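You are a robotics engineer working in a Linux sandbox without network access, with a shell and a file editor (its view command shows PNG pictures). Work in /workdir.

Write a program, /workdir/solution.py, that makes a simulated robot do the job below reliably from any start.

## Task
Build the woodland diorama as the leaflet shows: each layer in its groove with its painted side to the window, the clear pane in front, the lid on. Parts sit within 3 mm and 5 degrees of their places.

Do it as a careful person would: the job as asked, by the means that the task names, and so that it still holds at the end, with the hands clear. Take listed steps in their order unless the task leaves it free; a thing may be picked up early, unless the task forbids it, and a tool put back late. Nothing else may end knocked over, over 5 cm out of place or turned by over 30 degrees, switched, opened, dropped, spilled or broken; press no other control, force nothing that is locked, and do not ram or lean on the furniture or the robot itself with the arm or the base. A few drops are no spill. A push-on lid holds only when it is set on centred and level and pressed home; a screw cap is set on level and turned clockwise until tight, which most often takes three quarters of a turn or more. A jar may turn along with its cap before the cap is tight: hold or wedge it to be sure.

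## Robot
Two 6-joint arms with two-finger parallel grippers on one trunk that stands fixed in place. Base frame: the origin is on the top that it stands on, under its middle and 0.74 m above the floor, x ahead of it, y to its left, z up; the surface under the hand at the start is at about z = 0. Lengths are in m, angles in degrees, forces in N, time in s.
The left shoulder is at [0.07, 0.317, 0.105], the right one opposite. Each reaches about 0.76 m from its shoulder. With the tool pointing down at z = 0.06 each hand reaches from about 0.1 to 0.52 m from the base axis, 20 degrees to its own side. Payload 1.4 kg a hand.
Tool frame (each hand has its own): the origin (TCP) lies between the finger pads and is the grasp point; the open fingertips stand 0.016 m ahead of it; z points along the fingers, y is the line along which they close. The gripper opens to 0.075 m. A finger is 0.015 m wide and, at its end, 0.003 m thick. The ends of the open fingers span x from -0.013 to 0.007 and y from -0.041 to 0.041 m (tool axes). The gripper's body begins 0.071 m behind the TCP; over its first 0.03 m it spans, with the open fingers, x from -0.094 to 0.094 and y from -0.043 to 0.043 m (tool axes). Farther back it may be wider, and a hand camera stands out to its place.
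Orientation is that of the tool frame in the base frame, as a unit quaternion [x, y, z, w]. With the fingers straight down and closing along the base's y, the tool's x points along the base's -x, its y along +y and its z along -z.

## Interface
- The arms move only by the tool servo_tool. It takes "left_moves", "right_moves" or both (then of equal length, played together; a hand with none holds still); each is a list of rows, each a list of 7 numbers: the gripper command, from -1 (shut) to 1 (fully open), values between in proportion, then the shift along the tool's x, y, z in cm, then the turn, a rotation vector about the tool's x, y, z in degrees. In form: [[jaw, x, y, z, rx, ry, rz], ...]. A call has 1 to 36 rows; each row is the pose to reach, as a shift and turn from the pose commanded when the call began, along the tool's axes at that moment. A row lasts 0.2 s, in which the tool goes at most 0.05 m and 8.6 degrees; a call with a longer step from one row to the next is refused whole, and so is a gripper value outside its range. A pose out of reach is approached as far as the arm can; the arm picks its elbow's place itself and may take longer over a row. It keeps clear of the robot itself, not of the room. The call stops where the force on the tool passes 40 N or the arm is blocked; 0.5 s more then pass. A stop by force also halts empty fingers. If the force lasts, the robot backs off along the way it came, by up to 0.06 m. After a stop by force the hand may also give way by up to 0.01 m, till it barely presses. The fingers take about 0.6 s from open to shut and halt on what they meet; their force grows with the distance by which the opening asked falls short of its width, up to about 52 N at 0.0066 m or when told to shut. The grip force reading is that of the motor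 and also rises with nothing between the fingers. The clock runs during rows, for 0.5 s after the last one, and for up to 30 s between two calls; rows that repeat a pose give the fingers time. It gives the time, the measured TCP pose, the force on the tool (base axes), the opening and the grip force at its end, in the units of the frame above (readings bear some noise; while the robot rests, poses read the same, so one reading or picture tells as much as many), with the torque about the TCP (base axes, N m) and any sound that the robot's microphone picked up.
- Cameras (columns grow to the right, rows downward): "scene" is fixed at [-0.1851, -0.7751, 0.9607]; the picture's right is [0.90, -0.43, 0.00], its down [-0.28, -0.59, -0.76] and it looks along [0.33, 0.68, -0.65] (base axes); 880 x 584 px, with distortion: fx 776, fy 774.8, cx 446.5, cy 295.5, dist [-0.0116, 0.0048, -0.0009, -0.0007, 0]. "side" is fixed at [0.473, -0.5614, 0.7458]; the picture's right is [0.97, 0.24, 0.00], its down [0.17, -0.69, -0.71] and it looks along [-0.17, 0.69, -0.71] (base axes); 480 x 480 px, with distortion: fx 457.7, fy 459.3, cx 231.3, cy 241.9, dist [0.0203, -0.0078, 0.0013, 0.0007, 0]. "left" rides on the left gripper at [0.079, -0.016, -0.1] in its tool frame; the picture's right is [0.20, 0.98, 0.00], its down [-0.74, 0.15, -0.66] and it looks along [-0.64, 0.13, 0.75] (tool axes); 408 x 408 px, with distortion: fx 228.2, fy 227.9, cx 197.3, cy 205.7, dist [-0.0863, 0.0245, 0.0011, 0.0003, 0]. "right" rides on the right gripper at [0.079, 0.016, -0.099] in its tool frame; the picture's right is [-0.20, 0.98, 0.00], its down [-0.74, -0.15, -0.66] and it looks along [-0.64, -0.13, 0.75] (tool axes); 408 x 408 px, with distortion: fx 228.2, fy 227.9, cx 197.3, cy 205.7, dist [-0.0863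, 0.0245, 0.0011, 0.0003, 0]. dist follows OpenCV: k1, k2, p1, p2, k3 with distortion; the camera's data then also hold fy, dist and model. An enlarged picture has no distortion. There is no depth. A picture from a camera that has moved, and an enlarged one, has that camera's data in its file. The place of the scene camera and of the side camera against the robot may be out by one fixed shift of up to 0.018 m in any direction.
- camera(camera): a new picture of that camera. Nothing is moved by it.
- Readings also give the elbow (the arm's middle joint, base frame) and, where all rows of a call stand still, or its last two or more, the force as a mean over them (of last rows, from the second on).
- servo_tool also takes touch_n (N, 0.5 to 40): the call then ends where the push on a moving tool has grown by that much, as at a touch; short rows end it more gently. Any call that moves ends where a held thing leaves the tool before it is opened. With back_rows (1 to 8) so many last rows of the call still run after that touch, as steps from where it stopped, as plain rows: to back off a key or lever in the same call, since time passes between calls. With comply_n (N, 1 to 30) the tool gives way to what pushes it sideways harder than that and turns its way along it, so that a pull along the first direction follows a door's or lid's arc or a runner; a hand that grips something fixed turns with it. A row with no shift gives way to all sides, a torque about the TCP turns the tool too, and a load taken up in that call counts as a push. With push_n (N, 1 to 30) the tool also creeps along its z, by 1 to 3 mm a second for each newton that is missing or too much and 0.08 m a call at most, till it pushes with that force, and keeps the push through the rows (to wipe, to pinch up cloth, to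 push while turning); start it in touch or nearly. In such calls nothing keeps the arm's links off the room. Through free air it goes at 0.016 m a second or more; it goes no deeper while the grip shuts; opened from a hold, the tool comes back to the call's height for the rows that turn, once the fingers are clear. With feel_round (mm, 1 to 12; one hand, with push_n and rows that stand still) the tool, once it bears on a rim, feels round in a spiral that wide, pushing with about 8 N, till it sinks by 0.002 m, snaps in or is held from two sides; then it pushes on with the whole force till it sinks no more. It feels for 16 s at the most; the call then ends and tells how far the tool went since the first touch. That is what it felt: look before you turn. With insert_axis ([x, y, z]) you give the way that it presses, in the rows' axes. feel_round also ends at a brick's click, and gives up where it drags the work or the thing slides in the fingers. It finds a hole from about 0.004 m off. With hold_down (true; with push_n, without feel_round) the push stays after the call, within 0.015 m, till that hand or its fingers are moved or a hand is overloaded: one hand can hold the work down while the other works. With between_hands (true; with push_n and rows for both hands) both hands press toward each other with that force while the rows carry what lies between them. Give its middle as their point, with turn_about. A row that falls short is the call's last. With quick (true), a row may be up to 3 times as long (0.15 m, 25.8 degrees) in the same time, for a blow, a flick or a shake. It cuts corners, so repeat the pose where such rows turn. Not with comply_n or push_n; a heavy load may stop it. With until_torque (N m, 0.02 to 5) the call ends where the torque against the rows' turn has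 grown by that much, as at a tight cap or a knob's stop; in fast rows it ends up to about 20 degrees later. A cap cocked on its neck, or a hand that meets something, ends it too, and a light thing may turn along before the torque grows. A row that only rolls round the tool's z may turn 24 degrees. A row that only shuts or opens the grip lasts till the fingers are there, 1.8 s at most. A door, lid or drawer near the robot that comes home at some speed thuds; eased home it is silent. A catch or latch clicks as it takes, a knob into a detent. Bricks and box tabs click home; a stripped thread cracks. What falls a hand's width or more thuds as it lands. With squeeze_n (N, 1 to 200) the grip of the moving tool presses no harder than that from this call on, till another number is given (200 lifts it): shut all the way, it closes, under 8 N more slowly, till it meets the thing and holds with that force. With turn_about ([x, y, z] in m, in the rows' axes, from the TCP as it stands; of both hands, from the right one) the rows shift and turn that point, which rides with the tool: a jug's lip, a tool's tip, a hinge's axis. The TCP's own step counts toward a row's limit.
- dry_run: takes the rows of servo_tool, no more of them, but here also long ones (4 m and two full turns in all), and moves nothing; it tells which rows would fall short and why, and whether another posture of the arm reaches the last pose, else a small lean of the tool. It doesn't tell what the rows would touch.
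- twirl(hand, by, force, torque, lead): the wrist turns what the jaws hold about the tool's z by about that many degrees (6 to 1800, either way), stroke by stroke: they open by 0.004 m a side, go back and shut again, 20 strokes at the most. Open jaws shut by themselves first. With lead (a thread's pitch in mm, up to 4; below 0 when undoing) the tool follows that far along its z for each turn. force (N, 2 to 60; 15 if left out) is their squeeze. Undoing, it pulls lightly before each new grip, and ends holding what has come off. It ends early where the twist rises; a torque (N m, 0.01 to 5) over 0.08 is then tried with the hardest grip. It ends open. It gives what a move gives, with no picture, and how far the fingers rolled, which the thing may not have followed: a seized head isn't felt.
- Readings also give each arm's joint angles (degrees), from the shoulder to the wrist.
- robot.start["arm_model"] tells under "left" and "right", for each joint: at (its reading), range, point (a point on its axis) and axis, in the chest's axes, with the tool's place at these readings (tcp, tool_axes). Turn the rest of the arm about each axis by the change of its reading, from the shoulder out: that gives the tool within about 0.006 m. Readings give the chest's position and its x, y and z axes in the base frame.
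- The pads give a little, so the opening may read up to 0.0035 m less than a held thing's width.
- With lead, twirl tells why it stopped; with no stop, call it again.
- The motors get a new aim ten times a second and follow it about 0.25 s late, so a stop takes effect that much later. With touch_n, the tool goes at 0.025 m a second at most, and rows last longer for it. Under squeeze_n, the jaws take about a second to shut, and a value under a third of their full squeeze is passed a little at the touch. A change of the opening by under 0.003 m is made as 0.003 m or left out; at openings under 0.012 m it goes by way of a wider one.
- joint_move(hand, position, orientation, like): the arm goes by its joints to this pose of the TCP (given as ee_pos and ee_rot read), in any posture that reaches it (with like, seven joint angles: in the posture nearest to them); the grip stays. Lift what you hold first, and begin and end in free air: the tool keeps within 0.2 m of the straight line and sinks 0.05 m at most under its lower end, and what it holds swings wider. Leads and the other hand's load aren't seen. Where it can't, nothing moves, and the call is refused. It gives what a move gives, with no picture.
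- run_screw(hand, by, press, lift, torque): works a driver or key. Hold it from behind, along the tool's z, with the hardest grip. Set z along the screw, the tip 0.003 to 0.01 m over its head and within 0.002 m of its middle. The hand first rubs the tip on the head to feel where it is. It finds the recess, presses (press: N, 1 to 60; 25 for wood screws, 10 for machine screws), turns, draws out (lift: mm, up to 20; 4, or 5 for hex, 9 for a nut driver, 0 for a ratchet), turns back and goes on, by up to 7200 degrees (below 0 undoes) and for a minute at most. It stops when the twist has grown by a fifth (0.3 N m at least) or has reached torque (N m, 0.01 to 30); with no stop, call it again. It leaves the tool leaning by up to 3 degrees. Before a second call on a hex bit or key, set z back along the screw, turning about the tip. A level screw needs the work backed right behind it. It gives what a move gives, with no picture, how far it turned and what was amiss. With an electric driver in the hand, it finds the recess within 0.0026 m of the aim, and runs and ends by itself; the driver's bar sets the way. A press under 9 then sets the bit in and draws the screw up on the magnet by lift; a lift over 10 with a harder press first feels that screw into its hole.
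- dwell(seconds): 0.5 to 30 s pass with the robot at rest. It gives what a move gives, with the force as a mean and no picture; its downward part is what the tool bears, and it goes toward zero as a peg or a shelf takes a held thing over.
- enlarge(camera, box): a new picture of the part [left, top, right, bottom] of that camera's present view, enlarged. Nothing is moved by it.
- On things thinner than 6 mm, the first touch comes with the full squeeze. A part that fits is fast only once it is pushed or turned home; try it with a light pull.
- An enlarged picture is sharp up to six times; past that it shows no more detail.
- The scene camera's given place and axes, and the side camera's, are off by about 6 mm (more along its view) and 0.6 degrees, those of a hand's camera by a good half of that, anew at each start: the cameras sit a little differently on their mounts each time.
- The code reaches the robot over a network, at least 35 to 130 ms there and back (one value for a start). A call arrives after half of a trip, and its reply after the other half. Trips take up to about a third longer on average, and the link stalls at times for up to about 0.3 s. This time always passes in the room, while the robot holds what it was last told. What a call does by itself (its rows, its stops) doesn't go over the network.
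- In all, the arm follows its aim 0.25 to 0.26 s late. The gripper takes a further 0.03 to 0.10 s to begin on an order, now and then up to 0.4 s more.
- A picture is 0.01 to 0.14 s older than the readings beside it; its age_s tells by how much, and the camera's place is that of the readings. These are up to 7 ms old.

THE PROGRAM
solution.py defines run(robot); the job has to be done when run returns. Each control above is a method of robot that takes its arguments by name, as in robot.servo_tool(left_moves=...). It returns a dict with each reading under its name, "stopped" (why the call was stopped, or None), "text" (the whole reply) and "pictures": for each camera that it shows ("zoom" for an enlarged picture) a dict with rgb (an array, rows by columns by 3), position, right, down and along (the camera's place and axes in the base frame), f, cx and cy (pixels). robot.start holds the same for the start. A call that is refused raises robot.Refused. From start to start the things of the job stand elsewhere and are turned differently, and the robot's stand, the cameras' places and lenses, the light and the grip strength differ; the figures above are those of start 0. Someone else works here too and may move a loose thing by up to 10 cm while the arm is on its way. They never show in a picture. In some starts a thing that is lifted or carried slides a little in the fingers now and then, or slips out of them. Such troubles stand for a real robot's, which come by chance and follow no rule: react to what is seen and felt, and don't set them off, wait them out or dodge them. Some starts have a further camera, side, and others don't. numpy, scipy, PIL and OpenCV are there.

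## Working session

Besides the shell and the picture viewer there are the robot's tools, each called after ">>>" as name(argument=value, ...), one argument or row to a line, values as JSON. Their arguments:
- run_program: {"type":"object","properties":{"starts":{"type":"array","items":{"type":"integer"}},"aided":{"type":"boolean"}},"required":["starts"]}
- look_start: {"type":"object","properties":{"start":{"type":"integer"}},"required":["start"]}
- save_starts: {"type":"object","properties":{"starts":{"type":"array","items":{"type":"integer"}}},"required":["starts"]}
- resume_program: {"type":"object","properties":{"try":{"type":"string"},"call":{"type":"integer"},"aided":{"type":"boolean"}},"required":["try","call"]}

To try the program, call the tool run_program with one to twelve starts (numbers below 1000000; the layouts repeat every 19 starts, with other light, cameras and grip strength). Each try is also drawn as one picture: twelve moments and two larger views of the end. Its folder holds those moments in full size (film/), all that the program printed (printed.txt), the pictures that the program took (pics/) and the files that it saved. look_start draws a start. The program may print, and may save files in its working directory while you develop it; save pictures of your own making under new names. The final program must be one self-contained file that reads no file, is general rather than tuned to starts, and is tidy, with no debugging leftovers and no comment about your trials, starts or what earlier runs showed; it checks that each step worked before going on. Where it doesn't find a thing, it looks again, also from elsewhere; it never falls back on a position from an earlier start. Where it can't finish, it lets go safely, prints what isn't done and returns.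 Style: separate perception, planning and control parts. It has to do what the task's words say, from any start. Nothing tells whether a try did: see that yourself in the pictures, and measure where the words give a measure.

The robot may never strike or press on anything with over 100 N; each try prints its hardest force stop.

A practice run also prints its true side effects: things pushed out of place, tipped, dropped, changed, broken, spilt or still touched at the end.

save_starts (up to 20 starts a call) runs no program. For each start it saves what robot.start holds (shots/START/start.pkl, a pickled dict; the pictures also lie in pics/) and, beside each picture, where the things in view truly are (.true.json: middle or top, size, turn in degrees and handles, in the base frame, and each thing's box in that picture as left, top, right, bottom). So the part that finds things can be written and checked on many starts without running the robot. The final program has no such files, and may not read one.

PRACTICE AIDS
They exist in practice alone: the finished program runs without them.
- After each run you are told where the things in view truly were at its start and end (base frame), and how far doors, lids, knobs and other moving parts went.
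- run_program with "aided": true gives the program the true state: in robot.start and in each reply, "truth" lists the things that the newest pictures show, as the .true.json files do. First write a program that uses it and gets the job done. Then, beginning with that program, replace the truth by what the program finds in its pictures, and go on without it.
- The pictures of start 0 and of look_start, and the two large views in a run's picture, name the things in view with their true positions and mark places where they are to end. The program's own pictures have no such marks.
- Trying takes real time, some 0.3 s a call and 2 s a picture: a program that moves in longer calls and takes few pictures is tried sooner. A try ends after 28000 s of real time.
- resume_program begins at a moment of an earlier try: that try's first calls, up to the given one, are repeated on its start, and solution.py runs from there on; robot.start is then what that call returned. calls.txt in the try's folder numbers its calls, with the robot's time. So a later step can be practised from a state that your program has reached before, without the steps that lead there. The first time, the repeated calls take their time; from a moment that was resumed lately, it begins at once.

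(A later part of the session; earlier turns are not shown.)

>>> run_program(
  starts=[3,12],
  aided=true,
)

```text
start 3: the program ran to its end; ended at 637 s after 354 calls; force stops 0; side effects: none; picture: runs/009_start3/film.png
truly, at the start (base frame, m): diorama case middle [0.274, 0.119, 0.062], turned -62.0 degrees; blue sky layer middle [0.36, 0.37, 0.058], turned -86.0 degrees; purple mountain layer middle [0.226, 0.361, 0.058], turned -86.0 degrees; teal hill layer middle [0.258, -0.228, 0.058], turned -79.0 degrees; green fir layer middle [0.45, 0.376, 0.058], turned -86.0 degrees; yellow fence layer middle [0.315, 0.367, 0.058], turned -86.0 degrees; red toadstool layer middle [0.405, 0.373, 0.058], turned -86.0 degrees; black bough layer middle [0.27, 0.364, 0.058], turned -86.0 degrees; clear pane middle [0.217, -0.236, 0.058], turned -79.0 degrees; skylight lid middle [0.378, -0.205, 0.036], turned -79.0 degrees; lid board middle [0.337, -0.213, 0.014], turned -79.0 degrees; layer rack middle [0.338, 0.368, 0.014], turned -86.0 degrees; floral paper pad middle [0.63, -0.325, 0.006], turned -88.0 degrees; door lever middle [-0.111, 0.772, 0.281], turned to -0.0 degrees (shut 0.0, open 40.0)
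truly, at the end (base frame, m): diorama case middle [0.274, 0.119, 0.062], turned -62.0 degrees; blue sky layer middle [0.36, 0.37, 0.058], turned -86.0 degrees; purple mountain layer middle [0.226, 0.361, 0.058], turned -86.0 degrees; teal hill layer middle [0.258, -0.228, 0.058], turned -79.0 degrees; green fir layer middle [0.45, 0.376, 0.058], turned -86.0 degrees; yellow fence layer middle [0.315, 0.367, 0.058], turned -86.0 degrees; red toadstool layer middle [0.405, 0.373, 0.058], turned -86.0 degrees; black bough layer middle [0.27, 0.364, 0.058], turned -86.0 degrees; clear pane middle [0.217, -0.236, 0.058], turned -79.0 degrees; skylight lid middle [0.378, -0.205, 0.036], turned -79.0 degrees; diorama leaflet middle [0.618, 0.158, 0.133], turned -93.0 degrees; layer rack middle [0.338, 0.368, 0.014], turned -86.0 degrees; lid board middle [0.337, -0.213, 0.014], turned -79.0 degrees; door lever middle [-0.111, 0.772, 0.281], turned to -0.0 degrees (shut 0.0, open 40.0)
truly, parts that move: door lever turns from 0 (shut) to 40 (open) degrees: -0 at the start, -0 to -0 on the way, -0 at the end
A [1.76 2.52 1.92 2.03 2.13] [4.48 5.32 4.17 4.39 4.39]
B [1.78 1.77 2.12 1.62 1.45] [3.45 4.26 4.3  3.19 2.54]
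C [1.8  1.95 1.55 1.38 1.28] [3.72 4.95 4.39 4.02 3.57]
D [1.66 1.11 0.86 2.62 2.65] [2.72 3.49 1.82 7.37 7.28]
E [1.64 2.06 2.19 1.98 2.1 ] [2.89 5.19 4.68 4.73 4.84]

start 12: the program ran to its end; ended at 640 s after 354 calls; force stops 0; side effects: none; picture: runs/009_start12/film.png
truly, at the start (base frame, m): diorama case middle [0.256, 0.119, 0.062], turned -105.0 degrees; blue sky layer middle [0.367, 0.404, 0.058], turned -101.0 degrees; purple mountain layer middle [0.234, 0.428, 0.058], turned -101.0 degrees; teal hill layer middle [0.268, -0.198, 0.058], turned -92.0 degrees; green fir layer middle [0.455, 0.387, 0.058], turned -101.0 degrees; yellow fence layer middle [0.323, 0.412, 0.058], turned -101.0 degrees; red toadstool layer middle [0.411, 0.395, 0.058], turned -101.0 degrees; black bough layer middle [0.279, 0.42, 0.058], turned -101.0 degrees; clear pane middle [0.226, -0.197, 0.058], turned -92.0 degrees; skylight lid middle [0.39, -0.203, 0.036], turned -92.0 degrees; lid board middle [0.348, -0.201, 0.014], turned -92.0 degrees; layer rack middle [0.345, 0.408, 0.014], turned -101.0 degrees; floral paper pad middle [0.63, -0.325, 0.006], turned -88.0 degrees; door lever middle [-0.111, 0.772, 0.281], turned to -0.0 degrees (shut 0.0, open 40.0); diorama leaflet middle [0.627, 0.084, 0.133], turned -90.0 degrees
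truly, at the end (base frame, m): diorama case middle [0.256, 0.119, 0.062], turned -105.0 degrees; blue sky layer middle [0.367, 0.404, 0.058], turned -101.0 degrees; purple mountain layer middle [0.234, 0.428, 0.058], turned -101.0 degrees; teal hill layer middle [0.268, -0.198, 0.058], turned -92.0 degrees; green fir layer middle [0.455, 0.387, 0.058], turned -101.0 degrees; yellow fence layer middle [0.323, 0.412, 0.058], turned -101.0 degrees; red toadstool layer middle [0.411, 0.395, 0.058], turned -101.0 degrees; black bough layer middle [0.279, 0.42, 0.058], turned -101.0 degrees; clear pane middle [0.226, -0.197, 0.058], turned -92.0 degrees; skylight lid middle [0.39, -0.203, 0.036], turned -92.0 degrees; diorama leaflet middle [0.627, 0.084, 0.133], turned -90.0 degrees; layer rack middle [0.345, 0.408, 0.014], turned -101.0 degrees; lid board middle [0.348, -0.201, 0.014], turned -92.0 degrees; door lever middle [-0.111, 0.772, 0.281], turned to -0.0 degrees (shut 0.0, open 40.0)
truly, parts that move: door lever turns from 0 (shut) to 40 (open) degrees: -0 at the start, -0 to -0 on the way, -0 at the end
A [1.96 2.52 1.74 2.26 1.98] [3.4  5.16 3.44 5.06 4.03]
B [1.92 2.15 2.03 1.83 1.98] [2.7  4.07 5.36 3.58 5.57]
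C [1.45 1.35 1.31 1.46 1.43] [3.14 2.54 2.28 3.06 3.09]
D [1.9  1.02 1.48 2.35 2.33] [3.7  1.63 3.96 8.09 7.88]
E [1.6  2.07 1.85 1.36 1.59] [2.96 5.07 3.54 3.54 3.45]
```

```bash
cd /workdir && cat build.sh && wc -l src/*.py && ls runs dev
```

```text
#!/bin/sh
# build.sh [debug]: concatenates src/*.py into solution.py
cd /workdir; cat src/*.py > solution.py
if [ "$1" = debug ]; then cat dev/debug.py $2 >> solution.py; fi
python3 -c "import ast;ast.parse(open('/workdir/solution.py').read())"
  113 src/a_geometry.py
  107 src/b_kin.py
  159 src/c_kit.py
   77 src/d_view.py
  237 src/e_edges.py
  147 src/f_world.py
  113 src/g_eyes.py
  367 src/h_plan.py
   75 src/i_arms.py
  154 src/j_job.py
 1549 total
dev:
ba0.py
ba1.py
ba2.py
cal0.py
cal1.py
cal_004_start12.pkl
cal_004_start5.pkl
col.pkl
col0.py
common.py
debug.py
ex1.py
ex2.py
ex3.py
ex4.py
ex5.py
exlib.py
grip1.py
kin0.py
mkex.sh
reach.py
reach2.py
t_balls.py
t_col.py
t_dead.py
t_find.py
t_lag.py
t_leaf.py
t_plan.py
t_wb.py
t_why.py

runs:
002_start12
002_start18
003_start3
004_start12
004_start5
005_start15
006_start7
008_start3
009_start12
009_start3
```

```bash
cd /workdir && cat src/a_geometry.py src/b_kin.py src/c_kit.py
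```

```text
"""Builds the woodland diorama: seven painted layers and a clear pane go into the grooves
of a case, back to front, and the lid goes on top.

Perception fits models of the kit to pictures, and one Kalman filter holds both where the
things are and how the arms and cameras differ from their readings. Planning picks a hand,
a grip and collision-free paths. Control carries them out and checks each step.
"""

import copy
from collections import namedtuple
from functools import lru_cache
from itertools import product

import cv2
import numpy as np
from scipy.optimize import linear_sum_assignment
from scipy.spatial import ConvexHull
from scipy.spatial.transform import Rotation


class Trouble(Exception):
    """A step could not be planned or did not work."""


# ======================================================================
# Geometry. Poses are 4x4 matrices, or stacks of them; lengths are in m,
# angles in degrees.
# ======================================================================

UP = np.array([0.0, 0.0, 1.0])
RANDOM = np.random.default_rng(0)


def unit(v):
    v = np.asarray(v, float)
    return v / (np.linalg.norm(v, axis=-1, keepdims=True) + 1e-15)


def both(value):
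    return -value, value


def pose(position=(0, 0, 0), rotation=np.eye(3)):
    stack = np.broadcast_shapes(np.shape(position)[:-1], np.shape(rotation)[:-2])
    matrix = np.zeros(stack + (4, 4))
    matrix[..., :3, :3], matrix[..., :3, 3], matrix[..., 3, 3] = rotation, position, 1
    return matrix


def shift(x=0.0, y=0.0, z=0.0):
    return pose(np.stack(np.broadcast_arrays(x, y, z), -1))


def turn(axis, degrees):
    c, s = np.cos(np.radians(degrees)), np.sin(np.radians(degrees))
    i, j = {"x": (1, 2), "y": (2, 0), "z": (0, 1)}[axis]
    matrix = np.zeros(np.shape(c) + (4, 4)) + np.eye(4)
    matrix[..., i, i] = matrix[..., j, j] = c
    matrix[..., i, j], matrix[..., j, i] = -s, s
    return matrix


def inverse(matrix):
    return np.linalg.inv(matrix)


def apply(matrix, points):
    points = np.asarray(points, float)
    offset = matrix[..., :3, 3] if points.ndim == 1 else matrix[..., None, :3, 3]
    return points @ np.swapaxes(matrix[..., :3, :3], -1, -2) + offset


def twist_to_pose(twist):
    """A twist is a shift (m) followed by a rotation vector (rad)."""
    return pose(twist[:3], cv2.Rodrigues(np.array(twist[3:], float))[0])


def pose_to_twist(matrix):
    return np.concatenate([matrix[..., :3, 3], Rotation.from_matrix(matrix[..., :3, :3]).as_rotvec()], -1)


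def spread(millimetres, degrees):
    """Standard deviations of a twist."""
    return np.r_[np.ones(3) * millimetres / 1000, np.radians(np.ones(3) * degrees)]


def gap(a, b):
    """Distance and angle between two poses."""
    twist = pose_to_twist(inverse(a) @ b)
    return np.linalg.norm(twist[..., :3], axis=-1), np.degrees(np.linalg.norm(twist[..., 3:], axis=-1))


def blend(a, b, share):
    return a @ twist_to_pose(share * pose_to_twist(inverse(a) @ b))


def on_table(x, y, yaw, z=0.0):
    return shift(x, y, z) @ turn("z", yaw)


def yaw_of(matrix):
    return np.degrees(np.arctan2(matrix[1, 0], matrix[0, 0]))


def ball_row(start, end, radius):
    """Overlapping balls, each as x, y, z and radius, from one point to another."""
    count = int(np.ceil(np.linalg.norm(np.subtract(end, start)) / (1.3 * radius))) + 1
    return np.c_[np.linspace(start, end, count), np.full(count, radius)]


def move_balls(matrix, balls):
    centres = apply(matrix, balls[:, :3])
    return np.concatenate([centres, np.broadcast_to(balls[:, 3:], centres.shape[:-1] + (1,))], -1)


# ======================================================================
# The arms. Joints: swivel, shoulder, elbow, wrist pitch, yaw and roll.
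# ======================================================================

HANDS = ("left", "right")
OTHER = {"left": "right", "right": "left"}
SIDE = {"left": 1, "right": -1}
ARM_FOOT = {hand: np.array([0.06, SIDE[hand] * 0.3, 0.105]) for hand in HANDS}
SHOULDER_OUT, UPPER_ARM, FOREARM, FOREARM_RISE, WRIST_LINK = 0.02, 0.264, 0.245, 0.06, 0.074
WRIST_IN_TOOL = np.array([-0.044, 0.0, -0.1663])
LINKS = (shift(x=SHOULDER_OUT), shift(z=UPPER_ARM), shift(x=FOREARM, z=FOREARM_RISE), shift(x=WRIST_LINK),
         turn("y", 90) @ pose(-WRIST_IN_TOOL))
JOINT_LOW = np.array([-148.0, -88, 2, -88, -88, -118])
JOINT_HIGH = np.array([148.0, 118, 175, 88, 88, 118])
FULL_OPENING, FINGERTIP, PINCH = 0.075, 0.016, 0.008


def arm_frames(hand, joints):
    """Poses of the shoulder, the elbow, the wrist's two bends and the tool."""
    q = np.moveaxis(np.asarray(joints, float), -1, 0)
    shoulder = pose(ARM_FOOT[hand]) @ turn("z", q[0]) @ LINKS[0] @ turn("y", q[1])
    elbow = shoulder @ LINKS[1] @ turn("y", q[2] - 90)
    pitch = elbow @ LINKS[2] @ turn("y", q[3])
    yaw = pitch @ LINKS[3] @ turn("z", q[4])
    return shoulder, elbow, pitch, yaw, yaw @ turn("x", q[5]) @ LINKS[4]


def tool_pose(hand, joints):
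    return arm_frames(hand, joints)[-1]


def solve_joints(hand, tool):
    """Joint angles for a tool pose, whatever their limits; beyond its length the arm is stretched."""
    x, y, z = np.moveaxis(apply(tool, WRIST_IN_TOOL) - ARM_FOOT[hand], -1, 0)
    swivel = np.degrees(np.arctan2(y, x))
    local = turn("z", -swivel) @ tool
    pitch = np.arctan2(-local[..., 2, 2], local[..., 0, 2])
    yaw = np.degrees(np.arcsin(local[..., 1, 2].clip(-1, 1)))
    rest = turn("z", -yaw) @ turn("y", -np.degrees(pitch)) @ local
    roll = np.degrees(np.arctan2(rest[..., 2, 1], rest[..., 1, 1]))
    out, height = np.hypot(x, y) - SHOULDER_OUT - WRIST_LINK * np.cos(pitch), z + WRIST_LINK * np.sin(pitch)
    span, fore = np.hypot(out, height), np.hypot(FOREARM, FOREARM_RISE)
    at_shoulder = np.arccos(np.clip((UPPER_ARM ** 2 + span ** 2 - fore ** 2) / (2 * UPPER_ARM * span), -1, 1))
    at_elbow = np.arccos(np.clip((UPPER_ARM ** 2 + fore ** 2 - span ** 2) / (2 * UPPER_ARM * fore), -1, 1))
    shoulder = np.degrees(np.arctan2(out, height) - at_shoulder)
    elbow = 180 + np.degrees(np.arctan2(FOREARM_RISE, FOREARM) - at_elbow)
    return np.stack([swivel, shoulder, elbow, np.degrees(pitch) - shoulder - elbow + 90, yaw, roll], -1)


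def joint_margin(joints):
    """Degrees left to the nearest joint limit or singular posture."""
    shoulder, fore, wrist = np.moveaxis(np.radians(np.cumsum(joints[..., 1:4], -1)), -1, 0)
    wrist_out = (SHOULDER_OUT + UPPER_ARM * np.sin(shoulder) + FOREARM * np.sin(fore)
                 - FOREARM_RISE * np.cos(fore) + WRIST_LINK * np.sin(wrist))
    singular = np.min([joints[..., 2] - 28, 80 - np.abs(joints[..., 4]), (wrist_out - 0.06) * 300], 0)
    return np.minimum(np.minimum(joints - JOINT_LOW, JOINT_HIGH - joints).min(-1), singular)


def gravity_torques(hand, joints):
    """Roughly what the arm's weight puts on each joint, in N m."""
    frames = arm_frames(hand, joints)
    centres = (0, 0, 0.13), (0.12, 0, 0.055), (0.06, 0, 0.05), (0.04, 0, 0), (-0.04, 0, -0.09)
    weights = 12.0, 9.0, 4.5, 4.0, 7.0
    moments = [weight * apply(frame, centre) for weight, frame, centre in zip(weights, frames, centres)]
    torques = np.zeros(np.shape(joints))
    for joint, (link, axis) in enumerate([(0, 1), (1, 1), (2, 1), (3, 2), (3, 0)], 1):
        lever = sum(moments[joint - 1:]) - sum(weights[joint - 1:]) * frames[link][..., :3, 3]
        torques[..., joint] = lever[..., 0] * frames[link][..., 1, axis] - lever[..., 1] * frames[link][..., 0, axis]
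    return torques


def finger_balls(opening):
    """The fingers are wedges: z, their extent in x, and their thickness."""
    sections = [(0.0145, -0.006, 0.004, 0.003), (0.01, -0.011, 0.005, 0.004), (0.004, -0.016, 0.005, 0.005),
                (-0.004, -0.023, 0.006, 0.007), (-0.012, -0.03, 0.006, 0.009), (-0.021, -0.039, 0.007, 0.013),
                (-0.032, -0.052, 0.009, 0.019), (-0.046, -0.074, 0.012, 0.026), (-0.064, -0.096, 0.014, 0.032)]
    return np.concatenate([
        ball_row((low + size / 2, y, z), (high - size / 2, y, z), size / 2)
        for z, low, high, size in sections for y in both((opening + size) / 2)])


@lru_cache(maxsize=64)
def gripper_balls(hand, opening):
    camera = (0.088, -SIDE[hand] * 0.018, -0.11)
    return np.concatenate(
        [finger_balls(opening), ball_row((-0.044, 0, -0.11), (-0.044, 0, -0.17), 0.039),
         ball_row((-0.082, -0.02, -0.1), (-0.082, 0.02, -0.1), 0.02),
         ball_row((-0.01, 0, -0.11), camera, 0.016), ball_row(camera, camera, 0.027)]
        + [ball_row((-0.085, y, -0.082), (0.001, y, -0.082), 0.018) for y in (-0.034, 0, 0.034)])


FOOT_BALLS = ball_row((0, 0, -0.07), (0, 0, 0), 0.062)
LINK_BALLS = (np.r_[ball_row((0, 0, 0), (0, 0, 0.21), 0.045), [(0, 0, UPPER_ARM, 0.06)]],
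              np.r_[[(0.05, 0, 0.05, 0.058)], ball_row((0.1, 0, FOREARM_RISE), (FOREARM, 0, FOREARM_RISE), 0.044)],
              np.array([(0.03, 0, 0.03, 0.045), (WRIST_LINK, 0, 0.065, 0.045)]))
POLE_BALLS = np.concatenate([ball_row((0, 0, 0.02), (0, 0, 0.08), 0.06), ball_row((-0.01, 0, 0.1), (-0.16, 0, 0.53), 0.035),
                             ball_row((-0.16, 0, 0.58), (-0.1, 0, 0.66), 0.08)])


def arm_balls(hand, joints, carried):
    """Balls round the foot and upper arm, round the forearm and wrist, and what the tool carries."""
    frames = arm_frames(hand, joints)
    upper, fore, wrist = (move_balls(frame, balls) for frame, balls in zip(frames, LINK_BALLS))
    foot = move_balls(pose(ARM_FOOT[hand]) + 0 * frames[0], FOOT_BALLS)
    return np.concatenate([foot, upper], -2), np.concatenate([fore, wrist], -2), move_balls(frames[-1], carried)


# ======================================================================
# The kit. A thing's x runs along the layers, y from the window to the
# back, z up from its underside.
# ======================================================================

# Materials. SCENERY is the cut-out middle of a layer: it may hide things, and has no known edges.
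(BACKGROUND, SCENERY, DARK_WOOD, PALE_WOOD, PLYWOOD, FLOOR, BOARD, PAPER,
 BLUE, PURPLE, TEAL, GREEN, YELLOW, RED, BLACK, COPPER, ANY_PAINT) = range(17)

# The leaflet's order, from the back groove to the front one. The pane has a copper band on top.
LAYERS = {"blue layer": BLUE, "purple layer": PURPLE, "teal layer": TEAL, "green layer": GREEN,
          "yellow layer": YELLOW, "red layer": RED, "black layer": BLACK, "clear pane": COPPER}

GROOVE_PITCH, GROOVE_HALF, RIB_FACE, WALL_INSIDE, WALL_OUTSIDE = 0.02, 0.0026, 0.0598, 0.0659, 0.0738
END_INSIDE, END_OUTSIDE, CASE_FLOOR, CASE_RIM, POST_TOP = 0.08, 0.0858, 0.02, 0.103, 0.123
LAYER_HALF, LAYER_HEIGHT, LAYER_FACE = 0.065, 0.1, 0.002
BOARD_TOP, HOLDER_TOP = 0.008, 0.028
SLOTS = {"rack": (np.arange(6) - 2.5) * 0.045, "board": np.array([-0.122, -0.08])}
LID_SKIRT, LID_HEIGHT, KNOB_MIDDLE, KNOB_RADIUS = 0.024, 0.029, 0.045, 0.013
LID_ON_BOARD = shift(y=0.042, z=BOARD_TOP)

# Where each part belongs in the case, in the order of the work.
SEATS = {name: shift(y=(3.5 - k) * GROOVE_PITCH, z=CASE_FLOOR) for k, name in enumerate(LAYERS)}
SEATS["lid"] = shift(z=POST_TOP - LID_SKIRT)

Solid = namedtuple("Solid", "corners material")


def corners(xs, ys, zs):
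    return np.array(list(product(xs, ys, zs)), float)


def prism(outline, axis, ends):
    return np.array([np.insert(np.array(point, float), axis, end) for point in outline for end in ends])


def block(xs, ys, zs):
    """An obstacle: the pose of its middle and its half sizes."""
    points = corners(xs, ys, zs)
    return pose(points.mean(0)), np.ptp(points, axis=0) / 2


class Model:
    """How a thing looks (convex solids, with marks along their edges) and the blocks that it fills."""

    def __init__(self, solids, blocks, spacing=0.008, lowest_mark=-1.0):
        self.solids, self.blocks = solids, blocks
        self.materials = np.array([solid.material for solid in solids])
        everything = np.concatenate([solid.corners for solid in solids])
        self.bounds = corners(*zip(everything.min(0), everything.max(0)))
        self.middle, self.radius = self.bounds.mean(0), np.linalg.norm(np.ptp(everything, axis=0)) / 2
        self.planes = [np.unique(ConvexHull(solid.corners).equations.round(8) + 0.0, axis=0) for solid in solids]
        marks = []
        for solid, planes in zip(solids, self.planes):
            touching = (np.abs(solid.corners @ planes[:, :3].T + planes[:, 3]) < 1e-6).astype(int)
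            for a, b in solid.corners[np.argwhere(np.triu(touching @ touching.T, 1) >= 2)]:
                count = int(np.linalg.norm(b - a) / spacing + 0.8) * (solid.material != SCENERY)
                marks += [np.r_[a + (b - a) * (k + 0.5) / count, unit(b - a)] for k in range(count)]
        marks = np.array([mark for mark in marks if mark[2] > lowest_mark])
        marks = marks[np.unique((marks[:, :3] / 0.0005).round(), axis=0, return_index=True)[1]]
        self.points, self.tangents = marks[:, :3], marks[:, 3:]

    def first_hit(self, eye, rays):
        """The multiple of each ray at which it meets the thing (infinite if it misses), and the material."""
        depth, material = np.full(len(rays), np.inf), np.full(len(rays), BACKGROUND)
        near = np.nonzero(np.linalg.norm(np.cross(unit(rays), self.middle - eye), axis=1) < self.radius)[0]
        rays = rays[near].T
        for planes, kind in zip(self.planes, self.materials):
            slope = planes[:, :3] @ rays + 1e-12
            cut = -(planes[:, :3] @ eye + planes[:, 3])[:, None] / slope
            entry = np.where(slope < 0, cut, 0).max(0)
            hit = (entry < np.where(slope > 0, cut, np.inf).min(0)) & (entry < depth[near])
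            depth[near[hit]], material[near[hit]] = entry[hit], kind
        return depth, material


def case_model():
    low, front, back = 0.01, (-END_INSIDE, -END_OUTSIDE), (END_INSIDE, END_OUTSIDE)
    solids = [Solid(corners(both(0.08), both(0.092), (0, 0.0192)), DARK_WOOD),
              Solid(corners(both(RIB_FACE), both(END_INSIDE), (low, CASE_FLOOR)), FLOOR),
              Solid(corners(both(WALL_INSIDE), back, (low, CASE_RIM)), DARK_WOOD),
              Solid(corners(both(WALL_INSIDE), front, (low, 0.03)), DARK_WOOD),
              Solid(corners(both(WALL_INSIDE), front, (0.095, CASE_RIM)), DARK_WOOD)]
    blocks = [block(both(0.08), both(0.092), (0, CASE_FLOOR)),
              block(both(WALL_OUTSIDE), front, (0, CASE_RIM)), block(both(WALL_OUTSIDE), back, (0, CASE_RIM))]
    for side in both(1):
        wall, rib = (side * WALL_INSIDE, side * WALL_OUTSIDE), (side * RIB_FACE, side * WALL_INSIDE)
        skin, shoulder = side * (RIB_FACE + 0.0001), CASE_RIM - 0.0047
        solids += [Solid(corners(wall, both(END_OUTSIDE), (low, CASE_RIM)), DARK_WOOD),
                   Solid(corners((side * 0.0558, wall[0]), front, (low, CASE_RIM)), DARK_WOOD)]
        blocks.append(block((rib[0], wall[1]), both(END_OUTSIDE), (0, CASE_RIM)))
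        for middle in np.arange(-4, 5) * GROOVE_PITCH:
            wide, narrow = (np.clip(middle + np.array(both(half)), -END_INSIDE, END_INSIDE)
                            for half in (GROOVE_PITCH / 2 - GROOVE_HALF, 0.0051))
            # A rib is pale, but its flanks lie in the groove's shadow.
            solids += [Solid(corners((rib[0], skin), wide, (CASE_FLOOR, shoulder)), PALE_WOOD),
                       Solid(corners((skin, rib[1]), wide, (CASE_FLOOR, shoulder)), DARK_WOOD),
                       Solid(np.r_[corners(rib, wide, [shoulder]), corners(rib, narrow, [CASE_RIM])], PALE_WOOD)]
        for end in both(1):
            post = (end * 0.0778, end * END_OUTSIDE)
            tip = corners((side * 0.0662, side * 0.071), (end * 0.078, end * 0.0828), [POST_TOP])
            solids.append(Solid(np.r_[corners(wall, post, (CASE_RIM, 0.1155)), tip], DARK_WOOD))
            blocks.append(block(wall, post, (0, POST_TOP)))
    return Model(solids, blocks, lowest_mark=0.002)


def layer_model(paint):
    blocks = [block(both(LAYER_HALF), both(LAYER_FACE), (0, LAYER_HEIGHT))]
    if paint == COPPER:
        return Model([Solid(corners(both(LAYER_HALF), both(LAYER_FACE), (0.088, LAYER_HEIGHT)), paint)], blocks, 0.002)
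    inner, bar, foot = 0.054, 0.074, 0.008
    outlines = [product(both(LAYER_HALF), (bar, LAYER_HEIGHT)),
                product((inner, LAYER_HALF), (foot, bar)), product((-inner, -LAYER_HALF), (foot, bar)),
                [(side * x, z) for side in both(1) for x, z in ((0.062, 0), (LAYER_HALF, 0.003), (LAYER_HALF, foot))]]
    skin = LAYER_FACE - 0.0001
    solids = [Solid(prism(outline, 1, faces), material) for outline in map(list, outlines)
              for faces, material in (((-LAYER_FACE, skin), paint), ((skin, LAYER_FACE), PLYWOOD))]
    return Model(solids + [Solid(corners(both(inner), both(LAYER_FACE), (foot, bar)), SCENERY)], blocks, 0.004)


def stand_model(slots):
    holders = [Solid(corners(both(0.035), (y + side * GROOVE_HALF, y + side * 0.0086), (BOARD_TOP, HOLDER_TOP)),
                     PALE_WOOD) for y in slots for side in both(1)]
    blocks = [block(both(0.035), (y - 0.0086, y + 0.0086), (0, HOLDER_TOP)) for y in slots]
    return Model([Solid(corners(both(0.1), both(0.14), (0, BOARD_TOP)), BOARD)] + holders,
                 [block(both(0.1), both(0.14), (0, BOARD_TOP))] + blocks, lowest_mark=0.006)


def lid_model():
    angles = np.radians(np.arange(0, 360, 20))
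    circle, top = np.c_[np.cos(angles), np.sin(angles)], (LID_SKIRT, LID_HEIGHT)
    solids = [Solid(corners(both(0.061), both(0.009), top), DARK_WOOD),
              Solid(prism(KNOB_RADIUS * circle, 2, (LID_HEIGHT, 0.055)), SCENERY)]
    for side in both(1):
        solids += [Solid(corners((side * 0.0605, side * 0.079), both(0.091), top), DARK_WOOD),
                   Solid(corners(both(0.079), (side * 0.076, side * 0.091), top), DARK_WOOD),
                   Solid(corners((side * 0.075, side * 0.079), both(0.091), (0, LID_SKIRT)), DARK_WOOD),
                   Solid(corners(both(0.079), (side * 0.087, side * 0.091), (0, LID_SKIRT)), DARK_WOOD)]
    blocks = [block(both(0.079), both(0.091), (0, LID_HEIGHT)), block(both(0.012), both(0.012), (0, 0.055))]
    return Model(solids, blocks, 0.005)


def leaflet_model():
    """A sloping sheet on an easel; the wall stands right behind it."""
    sheet = shift(y=-0.0965) @ turn("x", -27)
    middle, half = block(both(0.215), (0, 0.2), (0, 0.3))
    blocks = [(sheet @ middle, half), block(both(0.215), (0.03, 0.1), (0, 0.265))]
    return Model([Solid(apply(sheet, corners(both(0.21), (0, 0.001), (0, 0.297))), PAPER)], blocks)


MODELS = {"case": case_model(), "lid": lid_model(), "leaflet": leaflet_model(),
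          **{name: stand_model(slots) for name, slots in SLOTS.items()},
          **{name: layer_model(paint) for name, paint in LAYERS.items()}}

# Stand-ins for the layers in the slots, until their paints are known.
UNKNOWN_LAYERS = {(stand, slot): shift(y=y, z=BOARD_TOP) for stand in SLOTS for slot, y in enumerate(SLOTS[stand])}
MODELS.update(dict.fromkeys(UNKNOWN_LAYERS, layer_model(ANY_PAINT)))
```

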